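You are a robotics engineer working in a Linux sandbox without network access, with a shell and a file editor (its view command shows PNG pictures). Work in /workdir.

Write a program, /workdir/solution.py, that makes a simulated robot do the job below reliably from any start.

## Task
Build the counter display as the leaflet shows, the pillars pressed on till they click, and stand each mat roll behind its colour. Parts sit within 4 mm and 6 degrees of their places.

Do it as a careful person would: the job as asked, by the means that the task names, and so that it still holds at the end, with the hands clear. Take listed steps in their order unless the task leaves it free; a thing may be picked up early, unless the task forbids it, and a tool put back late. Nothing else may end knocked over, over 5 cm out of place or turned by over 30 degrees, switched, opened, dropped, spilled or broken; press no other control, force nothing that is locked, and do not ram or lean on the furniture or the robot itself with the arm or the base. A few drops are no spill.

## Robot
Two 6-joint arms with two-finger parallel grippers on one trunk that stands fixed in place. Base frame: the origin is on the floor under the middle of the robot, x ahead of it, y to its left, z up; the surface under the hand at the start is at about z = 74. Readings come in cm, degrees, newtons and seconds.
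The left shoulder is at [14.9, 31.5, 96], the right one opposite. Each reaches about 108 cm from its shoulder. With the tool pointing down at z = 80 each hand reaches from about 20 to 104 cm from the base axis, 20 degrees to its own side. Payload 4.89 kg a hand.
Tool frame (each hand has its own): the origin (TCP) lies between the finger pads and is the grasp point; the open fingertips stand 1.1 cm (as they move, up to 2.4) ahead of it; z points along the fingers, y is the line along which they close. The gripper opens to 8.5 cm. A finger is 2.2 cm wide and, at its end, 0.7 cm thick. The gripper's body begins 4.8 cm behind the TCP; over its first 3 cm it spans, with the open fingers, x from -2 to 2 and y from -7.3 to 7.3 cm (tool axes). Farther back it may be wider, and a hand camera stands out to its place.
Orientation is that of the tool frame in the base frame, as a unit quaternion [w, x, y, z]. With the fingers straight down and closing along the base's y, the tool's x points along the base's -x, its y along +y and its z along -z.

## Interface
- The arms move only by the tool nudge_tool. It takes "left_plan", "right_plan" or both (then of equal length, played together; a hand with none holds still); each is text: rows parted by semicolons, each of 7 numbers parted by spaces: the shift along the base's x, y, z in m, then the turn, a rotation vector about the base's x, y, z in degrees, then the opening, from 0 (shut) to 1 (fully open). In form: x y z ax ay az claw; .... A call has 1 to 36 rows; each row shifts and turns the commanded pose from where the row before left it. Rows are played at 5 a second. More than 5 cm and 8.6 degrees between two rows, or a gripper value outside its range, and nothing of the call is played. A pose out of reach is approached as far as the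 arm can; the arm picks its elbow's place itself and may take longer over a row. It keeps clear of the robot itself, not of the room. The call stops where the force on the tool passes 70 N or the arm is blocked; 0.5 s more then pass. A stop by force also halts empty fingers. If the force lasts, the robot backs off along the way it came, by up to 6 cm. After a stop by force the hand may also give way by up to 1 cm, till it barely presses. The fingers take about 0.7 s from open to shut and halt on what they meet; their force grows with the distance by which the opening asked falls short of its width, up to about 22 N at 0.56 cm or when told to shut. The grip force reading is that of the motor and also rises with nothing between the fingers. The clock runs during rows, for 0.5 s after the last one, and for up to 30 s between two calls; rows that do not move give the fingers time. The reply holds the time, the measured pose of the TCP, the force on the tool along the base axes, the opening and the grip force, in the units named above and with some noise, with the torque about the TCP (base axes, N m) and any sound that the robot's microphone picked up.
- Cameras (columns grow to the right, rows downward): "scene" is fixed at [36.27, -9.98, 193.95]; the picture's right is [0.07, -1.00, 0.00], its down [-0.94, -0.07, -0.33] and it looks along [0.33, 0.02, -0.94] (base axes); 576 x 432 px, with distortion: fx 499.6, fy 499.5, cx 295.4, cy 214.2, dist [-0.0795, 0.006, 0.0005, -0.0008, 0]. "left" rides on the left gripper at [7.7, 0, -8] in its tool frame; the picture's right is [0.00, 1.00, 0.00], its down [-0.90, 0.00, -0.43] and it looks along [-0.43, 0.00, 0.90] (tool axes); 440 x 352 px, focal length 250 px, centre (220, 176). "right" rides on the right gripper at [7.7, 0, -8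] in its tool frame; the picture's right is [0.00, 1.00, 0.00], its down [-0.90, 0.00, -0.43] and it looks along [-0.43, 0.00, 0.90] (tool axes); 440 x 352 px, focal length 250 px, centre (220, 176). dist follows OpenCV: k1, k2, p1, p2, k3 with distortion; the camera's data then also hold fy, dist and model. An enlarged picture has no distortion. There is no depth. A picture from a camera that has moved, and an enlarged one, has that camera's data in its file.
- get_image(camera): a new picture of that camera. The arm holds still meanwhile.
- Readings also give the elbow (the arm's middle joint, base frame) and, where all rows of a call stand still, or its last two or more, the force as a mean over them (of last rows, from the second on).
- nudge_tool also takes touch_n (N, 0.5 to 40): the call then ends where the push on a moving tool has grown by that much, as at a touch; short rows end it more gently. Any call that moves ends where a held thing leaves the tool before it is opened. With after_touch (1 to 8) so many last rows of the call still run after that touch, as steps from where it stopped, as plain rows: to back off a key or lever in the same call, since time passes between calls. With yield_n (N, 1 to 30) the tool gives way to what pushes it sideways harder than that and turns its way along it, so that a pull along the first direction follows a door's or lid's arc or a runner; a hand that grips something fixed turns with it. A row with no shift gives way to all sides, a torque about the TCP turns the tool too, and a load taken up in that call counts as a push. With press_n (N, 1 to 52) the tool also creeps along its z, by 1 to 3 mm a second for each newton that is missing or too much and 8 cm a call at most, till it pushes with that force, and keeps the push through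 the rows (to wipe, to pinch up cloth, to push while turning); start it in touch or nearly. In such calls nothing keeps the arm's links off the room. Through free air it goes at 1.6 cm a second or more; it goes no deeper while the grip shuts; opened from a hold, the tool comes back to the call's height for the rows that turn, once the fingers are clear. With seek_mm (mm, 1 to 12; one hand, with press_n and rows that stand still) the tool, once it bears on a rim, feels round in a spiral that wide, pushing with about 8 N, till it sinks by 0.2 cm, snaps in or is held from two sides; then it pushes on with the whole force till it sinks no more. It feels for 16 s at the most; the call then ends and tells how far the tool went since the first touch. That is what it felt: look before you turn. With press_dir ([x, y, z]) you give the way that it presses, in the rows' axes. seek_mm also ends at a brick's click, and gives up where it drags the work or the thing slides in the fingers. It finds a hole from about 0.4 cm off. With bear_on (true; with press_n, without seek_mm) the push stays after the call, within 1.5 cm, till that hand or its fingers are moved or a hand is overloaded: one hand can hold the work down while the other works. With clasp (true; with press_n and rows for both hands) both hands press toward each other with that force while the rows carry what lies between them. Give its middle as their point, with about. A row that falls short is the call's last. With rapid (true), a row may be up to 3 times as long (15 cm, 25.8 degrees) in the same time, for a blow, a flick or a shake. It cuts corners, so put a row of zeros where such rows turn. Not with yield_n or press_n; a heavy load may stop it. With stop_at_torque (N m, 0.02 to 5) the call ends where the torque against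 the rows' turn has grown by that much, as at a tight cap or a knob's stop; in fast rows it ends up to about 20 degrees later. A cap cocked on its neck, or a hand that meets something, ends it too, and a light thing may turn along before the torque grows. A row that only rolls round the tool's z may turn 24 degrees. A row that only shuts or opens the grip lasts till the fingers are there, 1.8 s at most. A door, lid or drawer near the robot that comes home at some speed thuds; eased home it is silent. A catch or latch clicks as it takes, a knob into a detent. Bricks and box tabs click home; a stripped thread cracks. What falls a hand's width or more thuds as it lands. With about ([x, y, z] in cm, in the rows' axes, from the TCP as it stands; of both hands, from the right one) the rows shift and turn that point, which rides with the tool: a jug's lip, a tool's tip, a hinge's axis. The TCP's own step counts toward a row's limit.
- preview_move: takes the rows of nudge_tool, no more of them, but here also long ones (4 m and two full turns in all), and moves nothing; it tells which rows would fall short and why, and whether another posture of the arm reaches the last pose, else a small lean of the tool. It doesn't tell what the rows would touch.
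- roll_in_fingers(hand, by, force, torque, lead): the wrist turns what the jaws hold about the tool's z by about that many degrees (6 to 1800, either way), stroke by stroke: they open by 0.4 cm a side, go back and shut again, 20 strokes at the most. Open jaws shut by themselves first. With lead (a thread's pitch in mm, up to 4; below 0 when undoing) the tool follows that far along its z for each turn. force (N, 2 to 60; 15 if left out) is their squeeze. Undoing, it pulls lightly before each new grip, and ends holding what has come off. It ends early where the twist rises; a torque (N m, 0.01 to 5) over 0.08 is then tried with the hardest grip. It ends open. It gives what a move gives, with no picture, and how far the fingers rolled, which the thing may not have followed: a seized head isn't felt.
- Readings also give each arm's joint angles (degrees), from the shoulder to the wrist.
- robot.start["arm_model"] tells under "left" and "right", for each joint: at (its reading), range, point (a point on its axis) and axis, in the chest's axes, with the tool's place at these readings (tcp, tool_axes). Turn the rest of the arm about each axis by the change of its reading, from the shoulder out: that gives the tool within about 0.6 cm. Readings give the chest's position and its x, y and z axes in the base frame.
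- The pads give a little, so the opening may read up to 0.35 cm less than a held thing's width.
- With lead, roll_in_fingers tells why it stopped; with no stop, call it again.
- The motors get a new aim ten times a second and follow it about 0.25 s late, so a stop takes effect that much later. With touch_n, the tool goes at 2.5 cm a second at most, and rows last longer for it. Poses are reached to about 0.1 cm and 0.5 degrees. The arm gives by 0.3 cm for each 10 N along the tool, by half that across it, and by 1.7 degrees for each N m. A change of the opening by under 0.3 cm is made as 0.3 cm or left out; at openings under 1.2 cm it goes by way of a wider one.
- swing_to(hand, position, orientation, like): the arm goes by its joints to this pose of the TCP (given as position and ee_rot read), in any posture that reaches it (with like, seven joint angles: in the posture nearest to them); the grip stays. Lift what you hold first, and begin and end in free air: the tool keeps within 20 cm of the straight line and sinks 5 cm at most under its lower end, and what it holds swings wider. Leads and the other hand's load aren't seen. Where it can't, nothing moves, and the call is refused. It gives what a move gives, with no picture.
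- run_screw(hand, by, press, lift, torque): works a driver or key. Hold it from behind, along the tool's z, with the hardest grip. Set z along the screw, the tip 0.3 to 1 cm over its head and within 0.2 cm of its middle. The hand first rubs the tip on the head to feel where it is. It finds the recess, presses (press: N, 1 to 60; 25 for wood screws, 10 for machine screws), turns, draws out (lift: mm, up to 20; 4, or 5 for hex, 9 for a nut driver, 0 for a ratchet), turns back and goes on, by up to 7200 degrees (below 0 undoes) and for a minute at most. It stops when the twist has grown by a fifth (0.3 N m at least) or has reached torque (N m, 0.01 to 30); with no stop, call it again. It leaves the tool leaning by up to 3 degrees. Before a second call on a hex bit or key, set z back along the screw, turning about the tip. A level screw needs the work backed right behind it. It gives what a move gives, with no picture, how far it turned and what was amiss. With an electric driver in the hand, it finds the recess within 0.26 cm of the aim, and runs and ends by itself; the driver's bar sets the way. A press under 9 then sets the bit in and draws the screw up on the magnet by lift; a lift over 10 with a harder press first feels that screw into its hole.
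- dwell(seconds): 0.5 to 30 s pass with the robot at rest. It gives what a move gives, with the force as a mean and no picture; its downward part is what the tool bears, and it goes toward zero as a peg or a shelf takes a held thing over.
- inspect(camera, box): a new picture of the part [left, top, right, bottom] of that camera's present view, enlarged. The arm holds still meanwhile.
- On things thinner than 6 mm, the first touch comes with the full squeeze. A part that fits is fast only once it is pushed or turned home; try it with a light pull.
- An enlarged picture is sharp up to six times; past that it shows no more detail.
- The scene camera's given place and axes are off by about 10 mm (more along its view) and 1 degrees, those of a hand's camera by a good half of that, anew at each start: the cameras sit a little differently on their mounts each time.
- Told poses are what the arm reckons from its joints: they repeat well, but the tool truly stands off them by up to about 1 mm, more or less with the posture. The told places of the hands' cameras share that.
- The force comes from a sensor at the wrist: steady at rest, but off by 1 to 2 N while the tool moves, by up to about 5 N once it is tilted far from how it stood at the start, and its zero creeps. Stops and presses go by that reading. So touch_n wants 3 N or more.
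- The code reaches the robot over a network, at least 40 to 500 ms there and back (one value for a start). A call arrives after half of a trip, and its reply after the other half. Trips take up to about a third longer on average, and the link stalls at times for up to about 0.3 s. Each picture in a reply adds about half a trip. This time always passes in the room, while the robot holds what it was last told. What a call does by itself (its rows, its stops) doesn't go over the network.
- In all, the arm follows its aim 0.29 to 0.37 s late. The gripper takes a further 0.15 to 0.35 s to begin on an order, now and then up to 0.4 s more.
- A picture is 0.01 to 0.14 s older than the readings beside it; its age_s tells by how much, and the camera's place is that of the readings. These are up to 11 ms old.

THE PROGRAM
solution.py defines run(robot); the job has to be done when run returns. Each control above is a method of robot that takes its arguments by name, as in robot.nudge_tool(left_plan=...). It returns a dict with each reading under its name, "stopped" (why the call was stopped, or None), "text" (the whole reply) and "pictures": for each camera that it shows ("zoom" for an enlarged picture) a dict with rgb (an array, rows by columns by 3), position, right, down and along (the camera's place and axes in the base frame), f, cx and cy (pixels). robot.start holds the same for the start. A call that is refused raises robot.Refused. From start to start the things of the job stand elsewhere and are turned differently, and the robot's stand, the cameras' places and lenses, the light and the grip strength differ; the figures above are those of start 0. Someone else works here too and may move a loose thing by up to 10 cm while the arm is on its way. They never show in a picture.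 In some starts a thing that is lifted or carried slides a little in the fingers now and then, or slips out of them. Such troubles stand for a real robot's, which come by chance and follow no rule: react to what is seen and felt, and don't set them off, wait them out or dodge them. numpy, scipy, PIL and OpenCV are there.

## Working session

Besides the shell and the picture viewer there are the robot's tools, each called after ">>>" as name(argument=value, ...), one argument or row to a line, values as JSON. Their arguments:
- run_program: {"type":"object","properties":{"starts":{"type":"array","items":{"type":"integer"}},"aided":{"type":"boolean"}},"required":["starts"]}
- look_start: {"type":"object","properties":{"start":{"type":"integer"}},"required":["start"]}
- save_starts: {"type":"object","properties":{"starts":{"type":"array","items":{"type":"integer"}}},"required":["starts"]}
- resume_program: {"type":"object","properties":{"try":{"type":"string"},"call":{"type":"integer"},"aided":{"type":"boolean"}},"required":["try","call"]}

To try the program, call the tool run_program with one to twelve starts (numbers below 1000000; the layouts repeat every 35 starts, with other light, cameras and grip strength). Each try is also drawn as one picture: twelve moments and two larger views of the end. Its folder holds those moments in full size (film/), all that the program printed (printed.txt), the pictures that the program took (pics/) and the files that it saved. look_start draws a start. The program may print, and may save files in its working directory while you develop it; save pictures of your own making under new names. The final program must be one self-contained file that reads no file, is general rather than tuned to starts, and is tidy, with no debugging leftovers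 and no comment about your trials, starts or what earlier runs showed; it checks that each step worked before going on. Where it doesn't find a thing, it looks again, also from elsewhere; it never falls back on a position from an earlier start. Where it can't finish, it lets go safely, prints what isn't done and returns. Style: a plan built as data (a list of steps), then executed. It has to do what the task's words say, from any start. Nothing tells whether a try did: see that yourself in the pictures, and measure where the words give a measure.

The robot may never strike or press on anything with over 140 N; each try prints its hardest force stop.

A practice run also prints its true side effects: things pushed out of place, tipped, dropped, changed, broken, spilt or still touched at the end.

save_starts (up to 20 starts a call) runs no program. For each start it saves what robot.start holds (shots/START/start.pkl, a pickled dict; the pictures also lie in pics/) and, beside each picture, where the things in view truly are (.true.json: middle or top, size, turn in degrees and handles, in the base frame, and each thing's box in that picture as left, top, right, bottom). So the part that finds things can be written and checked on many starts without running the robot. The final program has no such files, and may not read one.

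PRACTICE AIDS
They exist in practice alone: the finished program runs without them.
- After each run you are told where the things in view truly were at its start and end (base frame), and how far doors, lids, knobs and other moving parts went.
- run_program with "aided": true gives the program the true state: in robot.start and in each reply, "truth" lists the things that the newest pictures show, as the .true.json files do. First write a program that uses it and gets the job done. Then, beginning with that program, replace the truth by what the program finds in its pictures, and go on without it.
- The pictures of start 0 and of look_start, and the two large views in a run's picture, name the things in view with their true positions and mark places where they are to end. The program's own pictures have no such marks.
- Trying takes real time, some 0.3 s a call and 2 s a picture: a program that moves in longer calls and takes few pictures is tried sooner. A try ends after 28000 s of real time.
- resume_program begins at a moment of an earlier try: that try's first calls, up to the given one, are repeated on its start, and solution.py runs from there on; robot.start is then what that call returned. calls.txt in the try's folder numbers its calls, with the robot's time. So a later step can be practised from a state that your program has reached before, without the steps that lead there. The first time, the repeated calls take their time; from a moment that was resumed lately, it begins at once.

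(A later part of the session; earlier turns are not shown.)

```bash
cd /workdir && ls && ls runs | tail -5 && cat runs/009_start6/log.txt | cut -c1-220 | tail -80
```

```text
__pycache__
cal0.py
cal1.py
cal2.py
cal3.py
col0.py
col1.py
dev.py
e1.py
e2.py
e3.py
e4.py
e5.py
fit0.py
lay.py
lib0.py
mk.sh
mkdev.sh
mont.py
ov0.py
pics
runs
sheet.py
shots
show.py
solution.py
src
start0
t1.py
t2.py
t3.py
t4.py
t5.py
t6.py
t7.py
t8.py
t9.py
tab.py
truth.py
v
wrap.py
x0.npy
008_start3
008_start5
008_start6
008_start9
009_start6
 179.6 #81    . l 6    p [66.23, -7.19, 81.19] F [0.5, 0.2, 1.4] gap 2.0
 179.6 #81   put_in -> 
 181.4 #82    . l 20  heard snap p [66.25, -7.24, 81.04] F [1.8, -0.6, -0.3] gap 2.0
 181.4 #82   press_home -> True
 184.7 #84  STEP pillar 4 on its stud
 191.2 #85   PICK pillar right grip 3 tilt 0 at [ 62.27 -32.09  74.  ] cost 0.0
 194.9 #87    settle pillar True pic 25 moved [-0.11 -0.    0.  ] sup 0.55 err [-0.03  0.01  0.05] yaw 71.8/-124.0 tilt 0.0/0
 200.2 #89    . r 5 None   p [62.12, -32.21, 79.09] F [0.2, 0.1, 0.1] gap 3.85
 207.0 #94    sight pic 26 inhand [-0.27  0.02  0.46] [-0.23  0.51  0.02] sup 0.73 carrier [-0.04  0.11] 0.03 sup 0.92 err [ 0.17  0.13 -0.51] yaw 11.8/-139.0 tilt 0.7/0 | err [-0.04  0.03  0.  ] 
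 209.1 #96    sight pic 27 inhand [ 0.    0.01 -0.02] [ 0.09  0.12 -0.03] sup 0.76 carrier [ 0.   -0.01] -0.03 sup 0.92 err [ 0.21  0.06 -0.49] yaw 11.4/-140.0 tilt 0.3/1 | err [-0.04  0.03  0.  ] 
 212.7 #98    . r 6    p [68.55, -18.5, 81.95] F [1.7, 1.2, 0.5] gap 2.0
 214.4 #100   sight pic 28 inhand [-0.   -0.   -0.01] [ 0.01  0.1  -0.01] sup 0.85 carrier [-0.01  0.01] 0.03 sup 0.92 err [ 0.22  0.09 -0.45] yaw 11.2/-140.0 tilt 0.4/1 | err [0.05 0.03 0.  ] yaw
 218.3 #102   . r 6    p [68.57, -18.46, 81.25] F [0.2, -0.2, 1.1] gap 2.0
 218.3 #102  put_in -> 
 220.0 #103   . r 20  heard snap p [68.59, -18.43, 81.1] F [0.9, 0.0, 1.4] gap 2.0
 220.0 #103  press_home -> True
 223.3 #105 STEP the deck on the pillars
 223.3 #105  PICK deck right grip 21 tilt -0 at [ 81.63 -45.09  74.  ] cost 0.3
 228.2 #107   settle deck True pic 29 moved [0.13 0.01 0.  ] sup 0.95 err [0.06 0.02 0.  ] yaw -74.2/-74.0 tilt 0.0/0
 232.4 #109   . r 5 None   p [87.24, -43.51, 77.3] F [0.2, 0.1, 0.6] gap 3.56
 242.1 #114    !! sight_in Lost the display is not where it was
 260.0 #121   . r None stopped in row 6 (right hand): the held thing left the tool; the commanded pose is now the measured one heard thud p [71.5, -29.6, 113.79] F [0.4, 0.2, 0.5] gap 0.0
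 260.0 #121   !! travel Trouble the arm was stopped on its way
 260.0 #121 Traceback (most recent call last):
  File "solution.py", line 1307, in run
    fit_part(work, step)
    ~~~~~~~~^^^^^^^^^^^^
  File "solution.py", line 1353, in g
    try: r = f(*a, **k)
             ~^^^^^^^^^
  File "solution.py", line 1293, in fit_part
    seat = put_in(work, arm, target, number)
  File "solution.py", line 1353, in g
    try: r = f(*a, **k)
             ~^^^^^^^^^
  File "solution.py", line 1225, in put_in
    line_up(work, arm, seat, target.rise)
    ~~~~~~~^^^^^^^^^^^^^^^^^^^^^^^^^^^^^^
  File "solution.py", line 1204, in line_up
    sight_in(work, arm, seat)
    ~~~~~~~~^^^^^^^^^^^^^^^^^
  File "solution.py", line 1353, in g
    try: r = f(*a, **k)
             ~^^^^^^^^^
  File "solution.py", line 1192, in sight_in
    raise Lost("the display is not where it was")
<run_path>.Lost: the display is not where it was

During handling of the above exception, another exception occurred:

Traceback (most recent call last):
  File "solution.py", line 1389, in run
    try: _run(_Spy(robot))
         ~~~~^^^^^^^^^^^^^
  File "solution.py", line 1310, in run
    work.survey()
    ~~~~~~~~~~~^^
  File "solution.py", line 1353, in g
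    try: r = f(*a, **k)
             ~^^^^^^^^^
  File "solution.py", line 1026, in survey
    pictures = pictures or sum(self.overview(OVERVIEWS).values(), [])
                               ~~~~~~~~~~~~~^^^^^^^^^^^
  File "solution.py", line 983, in overview
    arm, pictures[side] = self.take_turn(side), []
                          ~~~~~~~~~~~~~~^^^^^^
  File "solution.py", line 957, in take_turn
    self.park(self.other(self.arms[side]))
    ~~~~~~~~~^^^^^^^^^^^^^^^^^^^^^^^^^^^^^
  File "solution.py", line 954, in park
    self.travel(arm, goal)
    ~~~~~~~~~~~^^^^^^^^^^^
  File "solution.py", line 1353, in g
    try: r = f(*a, **k)
             ~^^^^^^^^^
  File "solution.py", line 949, in travel
    raise Trouble("the arm was stopped on its way")
<run_path>.Trouble: the arm was stopped on its way

 260.0 #121 END real 151s cpu 27s pics 34
```

```bash
cd /workdir && wc -l src/*.py wrap.py && cat src/p1_geometry.py src/p2_things.py
```

```text
  156 src/p1_geometry.py
  113 src/p2_things.py
  333 src/p3_vision.py
  299 src/p4_motion.py
  180 src/p5_cell.py
  231 src/p6_job.py
   78 wrap.py
 1390 total
"""Builds the counter display: pillars, deck, mat rolls, header card.

Lengths are in cm, angles in degrees, poses are 4 x 4 matrices in the base frame.
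"""
from dataclasses import dataclass

import cv2
import numpy as np
from scipy.spatial.distance import cdist
from scipy.spatial.transform import Rotation


class Trouble(Exception):
    """Something did not go as planned; the step looks again and tries anew."""


# ---------------------------------------------------------------- poses

def shift(x=0.0, y=0.0, z=0.0):
    pose = np.eye(4)
    pose[:3, 3] = x, y, z
    return pose


def turn(x=0.0, y=0.0, z=0.0):
    pose = np.eye(4)
    pose[:3, :3] = cv2.Rodrigues(np.radians([float(x), float(y), float(z)]))[0]
    return pose


def offset(six):
    return shift(*six[:3]) @ turn(*six[3:])


def apply(pose, points):
    return np.asarray(points, float) @ pose[:3, :3].T + pose[:3, 3]


def placed(pose, position):
    pose = pose.copy()
    pose[:3, 3] = position
    return pose


def turn_between(a, b):
    return Rotation.from_matrix(b[:3, :3] @ a[:3, :3].T).as_rotvec(degrees=True)


def distance(a, b):
    return np.linalg.norm(a[:3, 3] - b[:3, 3])


def yaw_of(pose):
    return np.degrees(np.arctan2(pose[1, 0], pose[0, 0]))


def straight(a, b, step=2.0, sweep=6.0):
    """The poses after a, up to b, on the straight way."""
    way, angle = b[:3, 3] - a[:3, 3], turn_between(a, b)
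    count = int(max(1, np.ceil(np.linalg.norm(way) / step), np.ceil(np.linalg.norm(angle) / sweep)))
    return [placed(turn(*angle * k / count) @ a, a[:3, 3] + way * k / count)
            for k in range(1, count + 1)]


inv = np.linalg.inv
UP = np.array([0.0, 0.0, 1.0])
DOWN = turn(y=180)


def pointing(heading, tilt, roll=0.0):
    """The tool with its fingers down, leaning by tilt towards heading."""
    return turn(z=heading) @ turn(y=-tilt) @ DOWN @ turn(z=roll)


# ---------------------------------------------------------------- the robot's shape

SHOULDER = np.array([6.0, -42.0, 96.0])
UPPER_ARM, FOREARM, WRIST_SIDE, WRIST_LINK, HAND_LENGTH = 42.5, 39.2, 13.4, 10.0, 24.2
JOINT_LOW = np.array([-150.0, -80.0, 9.0, -60.0, 14.0, -171.0])
JOINT_HIGH = np.array([150.0, 108.0, 155.0, 265.0, 166.0, 171.0])
MIRROR = {"right": np.eye(4), "left": np.diag([1.0, -1.0, 1.0, 1.0])}
FULL_GAP = 8.5
CAMERA = shift(7.7, 0, -8) @ turn(y=-25.47) @ turn(z=90)


def solve_arm(side, tools):
    """Joint angles (NaN where out of reach) and the elbow and wrist points for tool poses."""
    mirror = MIRROR[side]
    tools = mirror @ np.reshape(tools, (-1, 4, 4)) @ mirror
    x, z = tools[:, :3, 0], tools[:, :3, 2]
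    wrist = tools[:, :3, 3] - HAND_LENGTH * z - SHOULDER
    radius = np.hypot(wrist[:, 0], wrist[:, 1])
    heading = np.arctan2(wrist[:, 1], wrist[:, 0]) - np.arcsin(np.minimum(WRIST_SIDE / radius, 1))
    ahead = np.column_stack([np.cos(heading), np.sin(heading), 0 * heading])
    inward = np.cross(UP, ahead)
    pitch = np.arctan2((z * ahead).sum(1), -z[:, 2])
    link = np.cos(pitch)[:, None] * ahead + np.sin(pitch)[:, None] * UP
    knuckle = wrist - WRIST_LINK * link
    out, up = (knuckle * ahead).sum(1), knuckle[:, 2]
    cosine = (out ** 2 + up ** 2 - UPPER_ARM ** 2 - FOREARM ** 2) / (2 * UPPER_ARM * FOREARM)
    bend = np.arccos(np.clip(cosine, -1, 1))
    lift = np.arctan2(out, up) - np.arctan2(FOREARM * np.sin(bend), UPPER_ARM + FOREARM * np.cos(bend))
    swing = np.arccos(np.clip((z * inward).sum(1), -1, 1))
    roll = np.arctan2(-(np.cross(link, x) * z).sum(1), -(link * x).sum(1))
    joints = np.degrees(np.column_stack([heading, lift, bend, pitch + lift + bend, swing, roll]))
    joints[((joints < JOINT_LOW) | (joints > JOINT_HIGH)).any(1)] = np.nan
    elbow = UPPER_ARM * (np.sin(lift)[:, None] * ahead + np.cos(lift)[:, None] * UP)
    points = np.stack([elbow, knuckle - WRIST_SIDE * inward, knuckle, wrist], 1) + SHOULDER
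    return joints, points @ mirror[:3, :3]


def tool_at(side, joints):
    heading, lift, bend, wrist, swing, roll = joints
    tool = (shift(*SHOULDER) @ turn(z=heading) @ turn(y=lift) @ shift(z=UPPER_ARM)
            @ turn(y=bend) @ shift(0, WRIST_SIDE, FOREARM) @ turn(y=-wrist) @ shift(WRIST_LINK)
            @ turn(x=90 - swing) @ DOWN @ turn(z=roll) @ shift(z=HAND_LENGTH))
    return MIRROR[side] @ tool @ MIRROR[side]


def reachable(side, tools):
    return np.isfinite(solve_arm(side, tools)[0][:, 0])


def fingertip(gap):
    """How far the fingertips stand ahead of the TCP."""
    return np.sqrt(5.72 ** 2 - (gap / 2 - 0.6) ** 2) - 3.29


def hand_balls(gap):
    """The hand as balls (x, y, z, radius) in the tool frame."""
    tip, pad = fingertip(gap), gap / 2
    finger = [(x, pad + y, tip, 0.0) for x in (-1.1, 0, 1.1) for y in (0, 0.7)]
    finger += [(x, pad + 0.65, tip - back, 0.65) for x in (-0.5, 0.5) for back in (1.0, 1.9, 2.8, 3.7)]
    joint = np.array([pad + 2.1, tip - 4.9])
    elbow = np.array([5.3 + 0.15 * gap, -6.2 - 0.25 * gap])
    links = [(pad + 1.0, tip - 4.5), joint, (2 * joint + elbow) / 3, (joint + 2 * elbow) / 3, elbow]
    finger += [(x, y, z, 1.0) for x in (-0.9, 0.9) for y, z in links]
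    finger += [(0, 1.2, -6.7, 1.9), (0, 2.6, -8.8, 1.9), (-4.2, 0.7, -9.3, 1.5)]
    body = [(2.7 * np.cos(a), 2.7 * np.sin(a), -11.3, 1.3) for a in np.arange(8) * np.pi / 4]
    body += [(0, 0, z, 4.1) for z in (-14.0, -17.0, -20.5, -24.0, -26.5)]
    body += [(8.1, 0, -9.9, 2.1), (5.2, 0, -11.4, 1.0)]
    finger = np.array(finger, float)
    return np.vstack([finger, finger * [1, -1, 1, 1], body])


def arm_balls(side, tools, carried):
    """Centres (one set for each pose) and radii of the balls that cover arm, hand and load."""
    tools = np.reshape(tools, (-1, 4, 4))
    elbow, first, second, third = solve_arm(side, tools)[1].transpose(1, 0, 2)
    links = [elbow + (first - elbow) * k for k in np.linspace(0.2, 1.0, 8)]
    links += [first + (second - first) * k for k in (-0.15, 0.35, 0.7, 1.0)]
    links += [second + (third - second) * k for k in (-0.25, 0.5)]
    hand = carried[:, :3] @ tools[:, :3, :3].transpose(0, 2, 1) + tools[:, None, :3, 3]
    return (np.concatenate([hand, np.stack(links, 1)], 1),
            np.r_[carried[:, 3], np.full(len(links), 4.8)])



# ---------------------------------------------------------------- the things

TABLE_TOP = 74.0
TABLE, FLOOR, WHITE, DARK, WOOD, RED, PINK, PURPLE = (1 << bit for bit in range(8))


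@dataclass
class Solid:
    """A box, or a rod along z. Where it has colours, its outline is looked for in pictures."""
    pose: np.ndarray
    half: np.ndarray
    colours: int
    is_rod: bool = False

    def corners(self):
        x, y, z = self.half
        if self.is_rod:
            rim = x * circle(32)
        else:
            rim = np.array([(x, y, 0), (-x, y, 0), (-x, -y, 0), (x, -y, 0)])
        return apply(self.pose, np.vstack([rim - z * UP, rim + z * UP]))

    def gap(self, points):
        """The signed distance of points from the surface."""
        local = np.abs((points - self.pose[:3, 3]) @ self.pose[:3, :3])
        if self.is_rod:
            local[..., 0], local[..., 1] = np.hypot(local[..., 0], local[..., 1]), 0
        over = local - self.half
        return np.linalg.norm(np.maximum(over, 0), axis=-1) + np.minimum(over.max(-1), 0)

    def entry(self, eye, points, margin):
        """Where the rays from the eye (0) through points (1) enter; infinite where they miss."""
        start = (eye - self.pose[:3, 3]) @ self.pose[:3, :3]
        way = (points - eye) @ self.pose[:3, :3] + 1e-9
        planes = np.stack([(sign * (self.half + margin) - start) / way for sign in (-1, 1)])
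        near, far = planes.min(0).max(1), planes.max(0).min(1)
        hit = (near < far) & (far > 0)
        if self.is_rod:
            closest = np.clip(-(way[:, :2] @ start[:2]) / (way[:, :2] ** 2).sum(1), near, far)
            hit &= np.hypot(*(start[:2] + closest[:, None] * way[:, :2]).T) < self.half[0] + margin
        return np.where(hit, near, np.inf)

    def balls(self):
        radius = self.half.min()
        axes = [np.linspace(-h, h, int(np.ceil(h)) + 1) for h in self.half - radius]
        centres = apply(self.pose, np.stack(np.meshgrid(*axes), -1).reshape(-1, 3))
        return np.column_stack([centres, np.full(len(centres), radius)])


def circle(count):
    angles = np.arange(count) * 2 * np.pi / count
    return np.column_stack([np.cos(angles), np.sin(angles), 0 * angles])


def block(length, width, low, high, colours=0, y=0.0):
    return Solid(shift(0, y, (low + high) / 2), np.array([length, width, high - low]) / 2, colours)


def rod(radius, low, high, colours=0, x=0.0, y=0.0):
    half = np.array([radius, radius, (high - low) / 2])
    return Solid(shift(x, y, (low + high) / 2), half, colours, True)


def leaf(side, colours=0):
    """One of the two boards of the leaflet's stand."""
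    return Solid(shift(0, 4.75 * side, 13.25) @ turn(x=20 * side), np.array([21, 0.15, 14.1]), colours)


# Each thing's origin is the middle of its underside; its front is towards -y.
STUDS = [(x, y) for x in (-10.4, 10.4) for y in (-5.7, 5.7)]
COLUMNS = {"red roll": -5.8, "pink roll": 0.0, "purple roll": 5.8}
ROWS = (-4.2, 1.6)
RECESSES = [(x, y) for x in COLUMNS.values() for y in ROWS]
SLOT = 5.7
SHAPES = {
    "base": [block(24, 15, 0, 2, WHITE | DARK | RED | PINK | PURPLE)]
    + [rod(0.4, 2, 3, 0, *at) for at in STUDS],
    "pillar": [rod(1.0, 0, 6, DARK), rod(0.5, 6, 7.0, DARK)],
    "deck": [block(24, 15, 0, 0.6, WOOD), block(18.1, 1.5, 0.6, 2.6, WOOD, SLOT)],
    "card": [block(17, 0.4, 0, 15, WHITE | RED)] + [block(17, 0.02, 11, 15, RED, y) for y in (-0.2, 0.2)],
    "roll holder": [block(19, 12.8, 0, 3.2, WOOD)],
    "card holder": [block(20, 7, 0, 1.6), block(18.1, 1.5, 1.6, 3.4)],
    "table": [block(300, 300, -30, 0)],
    "unseen": [block(140, 70, 0, 17), block(140, 30, 0, 27, 0, 28)],
    "leaflet": [leaf(-1, WHITE), leaf(1), block(41, 18.5, 0, 0.4)],
    **{kind: [rod(1.6, 0, 15), rod(1.6, 0, 1.2, colour), rod(1.6, 3.75, 11.25, colour),
              rod(1.6, 13.8, 15, colour)] for kind, colour in zip(COLUMNS, (RED, PINK, PURPLE))},
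}
HOLES = {"deck": [rod(1.78, 0, 0.45, WOOD, *at) for at in RECESSES]}


@dataclass(eq=False)
class Thing:
    kind: str
    pose: np.ndarray

    def solids(self, shapes=SHAPES):
        return [Solid(self.pose @ s.pose, s.half, s.colours, s.is_rod) for s in shapes.get(self.kind, [])]

    def corners(self):
        return np.vstack([solid.corners() for solid in self.solids()])

    def middle(self):
        return self.solids()[0].pose[:3, 3]

    def gap(self, points):
        return np.min([solid.gap(points) for solid in self.solids()], axis=0)


THE_TABLE = Thing("table", shift(90, 0, TABLE_TOP))
UNSEEN = Thing("unseen", shift(90, 0, TABLE_TOP) @ turn(z=-90))  # where things may stand before a look
```

```bash
cd /workdir && cat src/p3_vision.py
```

```text
# ---------------------------------------------------------------- pictures

TABLE_COLOUR = np.array([120, 150, 180], np.float32)
HUES = [(TABLE, -0.22, 0.18), (FLOOR, -0.27, -0.21), (WHITE, 0.02, -0.03), (WOOD, 0.22, -0.32),
        (RED, 1.0, -0.08), (PINK, 0.45, 0.13), (PURPLE, 0.4, 0.45), (PURPLE, 0.8, 0.7)]


def white_balance(colour, usual):
    """The gains that give the table its known colour; the usual ones where it hardly shows."""
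    red, green, blue = colour.transpose(2, 0, 1)
    table = (blue > 1.2 * red) & (blue > 1.07 * green) & (green > 1.06 * red) & (blue > 80)
    return TABLE_COLOUR / np.median(colour[table], axis=0) if table.mean() > 0.15 else usual


def colour_labels(colour):
    red, green, blue = np.log(colour + 6).transpose(2, 0, 1)
    misfit = [(red - green - a) ** 2 + (blue - green - b) ** 2 for _, a, b in HUES]
    labels = np.array([hue[0] for hue in HUES], np.uint8)[np.argmin(misfit, axis=0)]
    light, blueness = colour.mean(2), blue - red
    labels[(labels == WHITE) & (blueness > 0.08) & (light < 215)] = TABLE
    labels[(labels & (WHITE | TABLE) > 0) & (light < 112 - 115 * blueness.clip(0, 0.5))] = DARK
    return labels


class Picture:
    """A hand camera's picture: its colours, their labels and the camera's pose."""

    def __init__(self, shot, pose, gains):
        self.pose, self.focal = pose, shot["f"]
        self.centre = np.array([shot["cx"], shot["cy"]]) - 0.5
        self.size = np.array(shot["rgb"].shape[1::-1])
        colour = cv2.GaussianBlur(np.float32(shot["rgb"]), (0, 0), 0.7)
        self.gains = white_balance(colour, gains)
        self.colour = colour * self.gains
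        self.labels = colour_labels(self.colour)

    def project(self, points):
        local = (points - self.pose[:3, 3]) @ self.pose[:3, :3]
        depth = np.maximum(local[..., 2], 0.5)
        return self.focal * local[..., :2] / depth[..., None] + self.centre, depth

    def read(self, image, pixels, mode=cv2.INTER_NEAREST):
        return cv2.remap(image, np.float32(pixels), None, mode, borderValue=0)

    def blot(self, balls, margin):
        """Takes the labels off what these balls cover."""
        centres = apply(inv(self.pose), balls[:, :3])
        ahead = (centres[:, 2] > 0) & (np.linalg.norm(centres, axis=1) > balls[:, 3] + 3)
        centres, radii = centres[ahead], balls[ahead, 3] + margin
        columns, rows = np.meshgrid(*(np.arange(1.5, length, 4) for length in self.size))
        rays = np.dstack([columns - self.centre[0], rows - self.centre[1], 0 * rows + self.focal])
        along = rays / np.linalg.norm(rays, axis=2, keepdims=True) @ centres.T
        covered = np.uint8(((centres ** 2).sum(1) - along ** 2 < radii ** 2).any(2))
        self.labels[cv2.resize(covered, self.size.tolist(), interpolation=cv2.INTER_NEAREST) > 0] = 0

    def labels_without(self, solids):
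        labels = self.labels.copy()
        for solid in solids:
            pixels, depth = self.project(solid.corners())
            if depth.min() > 1:
                hull = cv2.convexHull(np.int32(pixels + 0.5))
                cv2.fillConvexPoly(labels, hull, 0)
                cv2.polylines(labels, [hull], True, 0, 3)
        return labels


# ---------------------------------------------------------------- searching the table

CELL = 0.5
GRID = np.stack(np.meshgrid(np.arange(48, 135, CELL), np.arange(-66, 66, CELL), indexing="ij"), -1)


def at_height(flat, height):
    return np.concatenate([flat, np.full(flat.shape[:-1] + (1,), TABLE_TOP + height)], -1)


def evidence(pictures, known, height, colours):
    """For each place at this height, how many pictures show: anything, these colours, others."""
    masks = [solid for thing in known for solid in thing.solids()
             if (solid.colours or DARK) & colours or solid.corners()[:, 2].max() > TABLE_TOP + height + 1]
    points = at_height(GRID, height)
    labels = np.stack([p.read(p.labels_without(masks), p.project(points)[0]) for p in pictures])
    shown = (labels > 0, labels & colours > 0, (labels > 0) & (labels & (colours | FLOOR) == 0))
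    return [np.float32(count.sum(0)) for count in shown]


def mean_over(region, counts):
    return cv2.filter2D(counts, -1, np.float32(region / region.sum()), borderType=cv2.BORDER_CONSTANT)


def table_share(pictures, known, width):
    """For each place, how much of a square this wide around it shows the bare table."""
    seen, table, _ = evidence(pictures, known, 0.0, TABLE)
    return mean_over(np.ones((int(width / CELL) | 1,) * 2), table / np.maximum(seen, 1))


def search(pictures, known, kind, rest, layers, yaws):
    """The best place for a thing that rests so: its sections filled, their surroundings not."""
    reach = int((np.linalg.norm(Thing(kind, rest).corners()[:, :2], axis=1).max() + 2) / CELL)
    steps = np.arange(-reach, reach + 1) * CELL
    window = np.stack(np.meshgrid(steps, steps, indexing="ij"), -1)
    counts = [evidence(pictures, known, *layer) for layer in layers]
    on_table = table_share(pictures, known, 12 + 2 * reach * CELL) > 0.3
    best = (-np.inf, None)
    for yaw in yaws:
        thing, total = Thing(kind, shift(z=TABLE_TOP) @ turn(z=yaw) @ rest), 0
        for (height, _), (seen, alike, other) in zip(layers, counts):
            points = at_height(window, height)
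            gap = thing.gap(points)
            for hole in thing.solids(HOLES):
                off_centre = np.linalg.norm((points - hole.pose[:3, 3])[..., :2], axis=-1)
                gap = np.maximum(gap, hole.half[0] - off_centre)
            inside, around = gap < 0.1, (gap > 0.4) & (gap < 1.4)
            filled = mean_over(inside, alike) / (mean_over(inside, seen) + 0.4)
            clear = (mean_over(around, other) + 0.1) / (mean_over(around, seen) + 0.2)
            total = total + on_table * filled * clear / len(layers)
        cell = np.unravel_index(total.argmax(), total.shape)
        if total[cell] > best[0]:
            best = total[cell], Thing(kind, shift(*GRID[cell]) @ thing.pose)
    return best


# ---------------------------------------------------------------- fitting outlines

def outline(picture, solid):
    """Points on a solid's outline and the outward directions there in the picture."""
    corners = solid.corners()
    pixels, depth = picture.project(corners)
    if depth.min() < 1:
        return np.zeros((0, 3)), np.zeros((0, 2))
    first = cv2.convexHull(np.float32(pixels), returnPoints=False)[:, 0]
    second = np.roll(first, -1)
    sides = pixels[second] - pixels[first]
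    lengths = np.hypot(*sides.T) + 1e-9
    ends = np.cumsum(lengths)
    along = np.linspace(0, ends[-1], int(np.clip(ends[-1] / 6, 20, 800)), endpoint=False)
    side = np.searchsorted(ends, along)
    left = ((ends[side] - along) / lengths[side])[:, None]
    points = corners[first[side]] * left + corners[second[side]] * (1 - left)
    return points, (sides[:, ::-1] * [1, -1] / lengths[:, None])[side]


def hole_outline(picture, hole):
    """Points on the rim of what shows through a hole, and the directions into it."""
    corners = hole.corners()
    rims = picture.project(corners)[0].reshape(2, -1, 2)
    tangents = (np.roll(rims, -1, 1) - np.roll(rims, 1, 1)).reshape(-1, 2)
    normals = tangents[:, ::-1] * [1, -1] / (np.hypot(*tangents.T)[:, None] + 1e-9)
    normals *= np.sign((normals * (rims.mean(1, keepdims=True) - rims).reshape(-1, 2)).sum(1))[:, None]
    eye, local = apply(inv(hole.pose), picture.pose[:3, 3]), apply(inv(hole.pose), corners)
    opposite = local + (eye - local) * (2 * local[:, 2:] / (local[:, 2:] - eye[2]))
    shows = np.hypot(*opposite[:, :2].T) < hole.half[0]
    return corners[shows], normals[shows]


def expected_edges(picture, thing, scene):
    """The points of a thing's outline that should show: point, direction and inner colours."""
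    eye, parts = picture.pose[:3, 3], []
    own = thing.solids()
    around = [solid for other in scene if other is not thing for solid in other.solids()]
    rims = [(s, s, *outline(picture, s)) for s in own if s.colours]
    rims += [(own[0], hole, *hole_outline(picture, hole)) for hole in thing.solids(HOLES)]
    for owner, rim, points, normals in rims:
        pixels = picture.project(points)[0]
        inside = ((pixels > 3) & (pixels < picture.size - 4)).all(1)
        parts += [np.column_stack([points, normals, np.full((len(points), 2), [
            rim.colours, next(k for k, s in enumerate(own) if s is owner)])])[inside]]
    edges = np.vstack(parts)
    edges = edges[::len(edges) // 400 + 1]
    points, normals, colours, owners = edges[:, :3], edges[:, 3:5], np.uint8(edges[:, 5]), edges[:, 6]
    pixels, depth = picture.project(points)
    beside = points + (normals @ picture.pose[:3, :2].T) * (3 * depth / picture.focal)[:, None]
    shows = np.ones(len(points), bool)
    for k, solid in enumerate(own + around):
        hidden = solid.entry(eye, points, -0.06 if k < len(own) else 0.1) < 1 - 0.3 / depth
        alike = np.isfinite(solid.entry(eye, beside, 0)) & (colours & solid.colours == solid.colours)
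        shows &= (owners == k) | ~(hidden | (alike & (solid.colours > 0)))
    return points[shows], normals[shows], colours[shows]


def measure_edges(picture, points, normals, colours, span):
    """How many pixels outward of each point its edge lies: NaN if none, nothing if unseen."""
    pixels, depth = picture.project(points)
    reach = np.maximum(span * picture.focal / depth, 2.0)
    steps = np.arange(-int(2 * reach.max()) - 6, int(2 * reach.max()) + 7) / 2
    lines = pixels[:, None] + steps[:, None] * normals[:, None]
    across = (normals[:, ::-1] * [1, -1])[:, None]
    profile = sum(picture.read(picture.colour, lines + k * across, cv2.INTER_LINEAR) for k in (-1, 0, 1))
    labels = picture.read(picture.labels, lines)
    change = (profile[:, 6:-4] - profile[:, 4:-6]) / 3
    tint = profile[:, :-10] / (np.linalg.norm(profile[:, :-10], axis=2, keepdims=True) + 1)
    slope = np.linalg.norm(change - 0.78 * tint * (change * tint).sum(2, keepdims=True), axis=2)
    inner, outer = labels[:, :-10], labels[:, 10:]
    steps = steps[5:-5]
    step_out = (inner & colours[:, None] > 0) & (outer & colours[:, None] == 0) & (outer > 0)
    peak = (slope >= np.roll(slope, 1, 1)) & (slope >= np.roll(slope, -1, 1)) & (slope > 3)
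    merit = np.sqrt(slope) * step_out * peak * np.maximum(1 - (steps / reach[:, None]) ** 2, 0)
    best, row = merit.argmax(1).clip(1, len(steps) - 2), np.arange(len(points))
    before, top, after = (slope[row, best + k] for k in (-1, 0, 1))
    offsets = steps[best] + 0.25 * (before - after) / np.minimum(before - 2 * top + after, -1e-6)
    middle = len(steps) // 2
    seen = (inner[:, middle] > 0) & (outer[:, middle] > 0)
    return np.where(merit[row, best] > 0, offsets, np.nan), seen


class Freedom:
    """One unknown motion that things or cameras share, each about its own pivot."""

    def __init__(self, movers, spread, pivots=None):
        self.movers, self.spread = movers, np.array(spread, float)
        pivots = pivots or [mover.pose for mover in movers]
        self.pivots = [inv(mover.pose) @ pivot for mover, pivot in zip(movers, pivots)]
        self.amount = np.zeros(6)

    def effect(self, mover, points, pulls):
        if mover not in self.movers:
            return np.zeros((len(points), 6))
        frame = mover.pose @ self.pivots[self.movers.index(mover)]
        twist = np.radians(np.cross(points - frame[:3, 3], pulls))
        return np.hstack([pulls @ frame[:3, :3], twist @ frame[:3, :3]]) * self.spread

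    def move(self, amount):
        self.amount += amount
        for mover, pivot in zip(self.movers, self.pivots):
            mover.pose = mover.pose @ pivot @ offset(amount * self.spread) @ inv(pivot)


def sliding(things, spread=2.0, lift=0.0):
    """The freedom of things that may shift and turn together on the table."""
    pivot = shift(*things[0].middle())
    return Freedom(things, [spread, spread, lift, 0, 0, 8 * spread], [pivot] * len(things))


def fit(pictures, things, freedoms, scene, spans):
    """Moves things and cameras within their freedoms till the outlines lie on the edges seen."""
    for span in spans:
        effects, errors, weights = [np.zeros((0, 6 * len(freedoms)))], [np.zeros(0)], [np.zeros(0)]
        for picture in pictures:
            for thing in things:
                points, normals, colours = expected_edges(picture, thing, scene)
                if len(points) < 5:
                    continue
                offsets = measure_edges(picture, points, normals, colours, span)[0]
                found = np.isfinite(offsets)
                points, normals, offsets = points[found], normals[found], offsets[found]
                pixels, depth = picture.project(points)
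                slant = -((pixels - picture.centre) * normals).sum(1) / picture.focal
                pulls = np.column_stack([normals, slant]) @ picture.pose[:3, :3].T
                noise = np.hypot(0.4 * depth / picture.focal, max(0.015, (span - 0.2) / 4))
                effect = np.hstack([f.effect(thing, points, pulls) - f.effect(picture, points, pulls)
                                    for f in freedoms])
                effects.append(effect / noise[:, None])
                errors.append(offsets * depth / picture.focal / noise)
                weights.append(np.full(len(points), min(1, 30 / (len(points) + 1))))
        effect, error, weight = np.vstack(effects), np.concatenate(errors), np.concatenate(weights)
        moved = np.concatenate([f.amount for f in freedoms])
        step = np.zeros(len(moved))
        for tolerance in (8, 4, 2, 1.5, 1.5):
            trusted = effect.T * weight / (1 + ((error - effect @ step) / tolerance) ** 2) ** 2
            step = np.linalg.solve(trusted @ effect + np.eye(len(step)), trusted @ error - moved)
        for freedom, amount in zip(freedoms, step.reshape(-1, 6)):
            freedom.move(amount)


def support(pictures, thing, scene, span=0.15):
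    """The share of a thing's outline that is seen where it is expected."""
    found = expected = 0
    for picture in pictures:
        points, normals, colours = expected_edges(picture, thing, scene)
        if len(points):
            offsets, seen = measure_edges(picture, points, normals, colours, span)
            found, expected = found + np.isfinite(offsets[seen]).sum(), expected + seen.sum()
    return found / (expected + 5)


# ---------------------------------------------------------------- finding things

ALL_ROUND, HALF_ROUND = np.arange(0, 360, 6), np.arange(0, 180, 6)
ROUGH, FINE = (1.2, 0.8, 0.5, 0.3), (0.5, 0.3, 0.2, 0.15)


def lying(radius, length):
    return shift(-length / 2, 0, radius) @ turn(y=90)


# For each kind the ways it may rest: its pose, the sections that give it away, the turns to try.
RESTS = {
    "base": [(np.eye(4), [(1.8, WHITE)], HALF_ROUND)],
    "deck": [(np.eye(4), [(0.5, WOOD)], ALL_ROUND)],
    "roll holder": [(np.eye(4), [(3.0, WOOD)], HALF_ROUND)],
    "card": [(shift(z=1.6), [(13.1, RED), (16.1, RED)], np.arange(-180, 0, 4))],
    "leaflet": [(np.eye(4), [(0.3, WHITE | WOOD | PINK | RED)], np.arange(-126, -53, 4))],
    "pillar": [(np.eye(4), [(h, DARK) for h in (1.0, 3.0, 5.5)], [0]),
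               (lying(1.0, 7.0), [(1.0, DARK)], np.arange(0, 360, 12))],
    **{kind: [(shift(z=0.6), [(15.4, colour)], [0]),
              (lying(1.6, 15.0), [(1.6, colour | WHITE)], np.arange(0, 180, 8))]
       for kind, colour in zip(COLUMNS, (RED, PINK, PURPLE))},
}


def reversed_rod(rod):
    """The same rod, turned end for end on the spot."""
    pivot = shift(*rod.middle())
    return Thing(rod.kind, pivot @ turn(z=180) @ inv(pivot) @ rod.pose)


def find(kind, pictures, known, rests=None):
    """The thing of this kind that the pictures show best besides the known ones, and how well."""
    found = []
    for rest in rests or RESTS[kind]:
        score, thing = search(pictures, known, kind, *rest)
        for guess in [thing, reversed_rod(thing)] if kind == "pillar" else [thing]:
            vague = (4, 3, 2) if kind == "leaflet" else ()
            fit(pictures, [guess], [sliding([guess], 4.0)], known, vague + ROUGH)
            found.append((score * support(pictures, guess, known, 0.2), guess))
    return max(found, key=lambda candidate: candidate[0])


def face_front(base, pictures):
    """Turns the model of the base so that its recesses lie where their rims show."""
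    rims = np.vstack([1.7 * circle(24) + (x, y, 1.9) for x, y in RECESSES])

    def brightness(pose):
        values = []
        for picture in pictures:
            pixels = picture.project(apply(pose, rims)[None])[0]
            light = picture.read(picture.colour, pixels, cv2.INTER_LINEAR).mean(2)
            values.append(light[picture.read(picture.labels, pixels) & (WHITE | DARK) > 0])
        return np.concatenate(values).mean()

    base.pose = min(base.pose, base.pose @ turn(z=180), key=brightness)
```

```bash
cd /workdir && cat src/p4_motion.py
```

```text
# ---------------------------------------------------------------- the arms

def camera_pose(shot):
    pose = shift(*shot["position"])
    axes = np.column_stack([shot["right"], shot["down"], shot["along"]])
    pose[:3, :3] = Rotation.from_matrix(axes).as_matrix()
    return pose


class Arm:
    """One arm: its readings, its camera and what it holds."""

    def __init__(self, robot, side):
        self.robot, self.side = robot, side
        self.load, self.in_hand = None, None
        self.mount, self.hand_margin = np.eye(4), 0.7
        self.gains = np.ones(3, np.float32)
        self.read(robot.start)
        self.opening = self.gap
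        told_tool = camera_pose(robot.start["pictures"][side]) @ inv(CAMERA)
        self.camera_shift = shift(*self.tool[:3, 3] - told_tool[:3, 3])

    def read(self, reply):
        w, x, y, z = reply[self.side + "_ee_rot"]
        tool = shift(*reply[self.side + "_position"])
        tool[:3, :3] = Rotation.from_quat([x, y, z, w]).as_matrix()
        self.set_tool(tool)
        self.gap = reply[self.side + "_finger_gap"]
        self.force = np.array(reply[self.side + "_wrist_force"], float)
        self.heard = str(reply.get("heard") or "")

    def set_tool(self, tool):
        self.tool = tool
        if self.load:
            self.load.pose = tool @ self.in_hand

    def hold(self, thing):
        self.load = thing
        self.in_hand = inv(self.tool) @ thing.pose if thing else None

    def carried(self):
        """The balls of hand and load in the tool frame."""
        load = Thing(self.load.kind, self.in_hand).solids()[:2] if self.load else []
        return np.vstack([hand_balls(self.gap)] + [solid.balls() for solid in load])

    def balls(self, tool=None):
        centres, radii = arm_balls(self.side, self.tool if tool is None else tool, self.carried())
        return np.nan_to_num(np.column_stack([centres[0], radii]))

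    def play(self, poses, opening=None, **options):
        """Goes through these poses; tells whether the motion was stopped on the way."""
        self.opening = self.opening if opening is None else opening
        claw = min(self.opening / FULL_GAP, 1)
        rows = [" ".join(f"{value:.5f}" for value in (*(b - a)[:3, 3] / 100, *turn_between(a, b), claw))
                for a, b in zip([self.tool] + poses, poses)]
        for first in range(0, len(rows), 36):
            plan = {self.side + "_plan": "; ".join(rows[first:first + 36])}
            reply = self.robot.nudge_tool(**plan, **options)
            self.read(reply)
            if reply["stopped"]:
                return True
        return False

    def go(self, goal, step=2.0):
        if self.play(straight(self.tool, goal, step) + [goal]):
            raise Trouble("the arm was stopped")

    def feel(self, goal, force, step=0.5):
        """Goes straight on till the goal or a touch; tells whether it touched."""
        return self.play(straight(self.tool, goal, step), touch_n=force)

    def set_opening(self, opening):
        self.play([self.tool], opening)

    def picture(self, around=None):
        """A picture of the hand's camera, enlarged around these points if any are given."""
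        if around is None:
            shot = self.robot.get_image(camera=self.side)["pictures"][self.side]
        else:
            shot = self.robot.inspect(camera=self.side, box=self.box_around(around))["pictures"]["zoom"]
        camera = self.camera_shift @ camera_pose(shot)
        self.set_tool(camera @ inv(CAMERA))
        picture = Picture(shot, camera @ self.mount, self.gains)
        hand = hand_balls(self.gap)
        picture.blot(np.column_stack([apply(self.tool, hand[:, :3]), hand[:, 3]]), self.hand_margin)
        self.gains = picture.gains
        return picture

    def box_around(self, points):
        whole = self.robot.start["pictures"][self.side]
        size = np.array(whole["rgb"].shape[1::-1])
        local = apply(inv(self.tool @ CAMERA @ self.mount), points)
        pixels = whole["f"] * local[:, :2] / np.maximum(local[:, 2:], 1) + (whole["cx"], whole["cy"])
        low, high = (pixels.min(0) - 12).clip(0, size), (pixels.max(0) + 12).clip(0, size)
        extent = size * np.clip(((high - low) / size).max(), 0.2, 1)
        corner = ((low + high - extent) / 2).clip(0, size - extent)
        return [int(value) for value in (*corner, *(corner + extent))]


# ---------------------------------------------------------------- keeping clear

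FAR = 4.0


def clearance(side, tools, carried, things, other_arm=None):
    """For each tool pose the least gap to the things and the other arm; -inf if out of reach."""
    tools = np.reshape(tools, (-1, 4, 4))
    gaps, within = np.full(len(tools), -np.inf), reachable(side, tools)
    if not within.any():
        return gaps
    centres, radii = arm_balls(side, tools[within], carried)
    radii = np.broadcast_to(radii, centres.shape[:2])
    least = np.full(radii.shape, FAR)
    for thing in things:
        corners = thing.corners()
        low, high = corners.min(0), corners.max(0)
        near = (np.abs(centres - (low + high) / 2) < (high - low) / 2 + radii[..., None] + FAR).all(-1)
        if near.any():
            least[near] = np.minimum(least[near], thing.gap(centres[near]) - radii[near])
    if other_arm is not None:
        apart = cdist(centres.reshape(-1, 3), other_arm[:, :3]) - other_arm[:, 3]
        least = np.minimum(least, apart.min(1).reshape(least.shape) - radii - 2)
    gaps[within] = least.min(1)
    return gaps


def strain(side, tools):
    """A cost that grows as the joints near their limits."""
    joints = solve_arm(side, tools)[0]
    margin = np.minimum(joints - JOINT_LOW, JOINT_HIGH - joints)
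    return np.nan_to_num((np.maximum(1 - margin / 20, 0) ** 2).sum(1), nan=np.inf)


def joint_way(side, start, goal):
    """The poses after start on the way by the joints, each within one row of the last."""
    first, last = solve_arm(side, [start, goal])[0]
    count = int(np.abs(last - first).max() / 8) + 1
    while True:
        way = [tool_at(side, first + (last - first) * k / count) for k in range(1, count)] + [goal]
        longest = max(max(distance(a, b) / 4.4, np.linalg.norm(turn_between(a, b)) / 8)
                      for a, b in zip([start] + way, way))
        if longest <= 1:
            return way
        count = int(count * longest) + 1


def route(side, start, goal, gaps):
    """A way of one row per pose from start to goal, judged by the function gaps."""
    shoulder = apply(MIRROR[side], SHOULDER)

    def exits(end):
        inward = (shoulder - end[:3, 3]) * [1, 1, 0]
        inward /= np.linalg.norm(inward)
        needed, found = min(gaps([end])[0] - 0.1, 1.0), []
        for up in (0, 3, 6, 10, 14, 19, 25, 32):
            for back in (0, 7, 16, 28):
                for early in (0, 0.5) if up and back else (0,):
                    corner, via = shift(z=up * early) @ end, shift(*up * UP + back * inward) @ end
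                    way = straight(end, corner, 3) * bool(early) + straight(corner, via, 3)
                    if gaps([via])[0] > 2 and gaps(way).min() > needed:
                        found.append((up + 1.2 * back, way if up or back else []))
                        break
        return found

    if not reachable(side, [start, goal]).all():
        raise Trouble("the pose is out of reach")
    outs, ins = exits(start), exits(goal)
    pairs = sorted(((a + b, out, into) for a, out in outs for b, into in ins), key=lambda pair: pair[0])
    for _, out, into in pairs[:60] + pairs[60::7]:
        leave, arrive = ([start] + out)[-1], ([goal] + into)[-1]
        way = joint_way(side, leave, arrive)
        if gaps(way).min() > 2:
            return out + out[-1:] + way + ([goal] + into)[::-1]
    raise Trouble("no free way")


def viewpoints(side, point, away):
    """Tool poses whose camera sees this point, clear of the fingers, from so far away."""
    heading = np.degrees(np.arctan2(*(point - apply(MIRROR[side], SHOULDER))[1::-1]))
    turns = [pointing(heading + aside, tilt, roll) for tilt in (0, 15, 30, 45)
             for aside in ((-45, 0, 45) if tilt else (0,)) for roll in range(-180, 180, 20)]
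    sight = apply(CAMERA, np.array([0, -0.14, 0.99]) * away)
    return np.array([placed(tool, point - tool[:3, :3] @ sight) for tool in turns])


# ---------------------------------------------------------------- choosing grips

APPROACH = 5.0


@dataclass
class Handling:
    """How a kind of part is gripped. A grip is a cost and the tool's pose on the part."""
    width: float
    opening: float
    twins: list
    grips: list


def grip(point, tilt, ahead, heading=0):
    """The tool, leaning by tilt, with this point of the part so far ahead of its TCP."""
    return shift(*point) @ pointing(heading, tilt) @ shift(z=-ahead)


def tip_grip(height, tilt, radius):
    """A grip with the fingertips' corners only, as a rod that lies on the table needs it."""
    sine, cosine = np.sin(np.radians(abs(tilt))), np.cos(np.radians(tilt))
    return grip((0, 0, height), tilt, fingertip(2 * radius) - (radius - 0.17 - 1.1 * cosine) / sine)


def either_way(*tilts):
    return sorted({sign * tilt for tilt in tilts for sign in (1, -1)})


ABOUT_AXIS = [turn(z=angle) for angle in range(0, 360, 15)]
ROLL_HANDLING = Handling(
    3.2, 4.7, ABOUT_AXIS + [twin @ shift(z=15) @ turn(x=180) for twin in ABOUT_AXIS],
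    [(abs(tilt) / 30 + cost, grip((0, 0, height), tilt, ahead)) for tilt in either_way(0, 15, 30, 45)
     for cost, height, ahead in ((0, 13.0, 0.8), (0.4, 13.8, 1.3))]
    + [(3 + tilt / 100, tip_grip(11.5, tilt, 1.6)) for tilt in either_way(45, 60)])
HANDLING = {
    "pillar": Handling(
        2.0, 3.8, ABOUT_AXIS,
        [(abs(tilt) / 30, grip((0, 0, 4.4), tilt, 0.7)) for tilt in either_way(0, 15, 30, 45)]
        + [(2 + abs(tilt) / 40, tip_grip(4.2, tilt, 1.0)) for tilt in either_way(45, 55, 65)]),
    "deck": Handling(
        1.5, 3.6, [np.eye(4)],
        [(abs(tilt) / 25 + abs(x) / 3,
          grip((x, SLOT, 0.8 + 1.1 * np.sin(np.radians(abs(tilt)))), tilt, fingertip(1.5), heading))
         for x in either_way(0, 3) for tilt in either_way(0, 15, 30, 45) for heading in (0, 180)]),
    "card": Handling(
        0.4, 4.0, [np.eye(4), turn(z=180)],
        [(abs(tilt) / 40 + abs(x) / 6, grip((x, 0, 13.3), tilt, 0.9, heading))
         for x in either_way(0, 3.5, 6.5) for tilt in either_way(0, 20, 40, 55, 70) for heading in (0, 180)]),
    **dict.fromkeys(COLUMNS, ROLL_HANDLING),
}
SKEWS = either_way(0, 6, 12, 17, 22)


def rise_to_free(thing, things):
    """How far a thing must go straight up to be clear of the others."""
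    balls = np.vstack([solid.balls() for solid in thing.solids()[:2]])
    for rise in np.arange(2, 20, 0.5):
        points = balls[:, :3] + rise * UP
        if min((other.gap(points) - balls[:, 3]).min() for other in things) > 0.9:
            break
    return rise


class Stance:
    """A part at a place, and what it costs to grip it or let it go there."""

    def __init__(self, part, things, headroom=0.0, skews=(0,)):
        self.part, self.things, self.skews = part, things, skews
        self.handling = HANDLING[part.kind]
        self.rise = rise_to_free(part, things)
        self.lift = self.rise + headroom
        self.known = {}

    def best(self, side, number):
        """The cost and the tool's pose for one of the part's grips, in its best variant."""
        if (side, number) not in self.known:
            hold = self.handling.grips[number][1]
            pivot = self.part.pose @ shift(*hold[:3, 3])
            skewed = [pivot @ turn(z=skew) @ inv(pivot) for skew in self.skews]
            tools = np.array([s @ self.part.pose @ twin @ hold for s in skewed for twin in self.handling.twins])
            costs = np.repeat(np.abs(self.skews) / 5, len(self.handling.twins)) + self.costs(side, tools)
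            self.known[side, number] = costs.min(), tools[costs.argmin()]
        return self.known[side, number]

    def costs(self, side, tools):
        raised = shift(z=self.lift) @ tools
        costs = 2 * strain(side, tools) + strain(side, raised) + np.where(tools[:, 2, 2] < -0.2, 0, np.inf)
        able = np.isfinite(costs)
        if able.any():
            hand = hand_balls(self.handling.opening)
            near = [tools[able] @ shift(z=-back) for back in (0, 1.5, 3, APPROACH)]
            above = [shift(z=self.lift * share) @ tools[able] for share in (0.3, 0.6, 1)]
            own = clearance(side, near, hand, [self.part, THE_TABLE]).reshape(4, -1).min(0)
            gaps = clearance(side, near + above, hand, self.things).reshape(7, -1).min(0)
            roll = solve_arm(side, tools[able])[0][:, 5]
            costs[able] += np.where((own > 0.15) & (gaps > 0.2), 3 * np.maximum(1 - gaps, 0) + np.abs(roll) / 400, np.inf)
        return costs


def choose_grip(source, target):
    """The cheapest way to carry a part with one grip: cost, side, grip number."""
    best = (np.inf, None, None)
    grips = source.handling.grips
    for number in np.argsort([cost for cost, _ in grips]):
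        for side in MIRROR:
            cost = grips[number][0]
            for stance in (source, target):
                cost += stance.best(side, number)[0] if cost < best[0] else 0
            if cost < best[0]:
                best = (cost, side, number)
    return best
```

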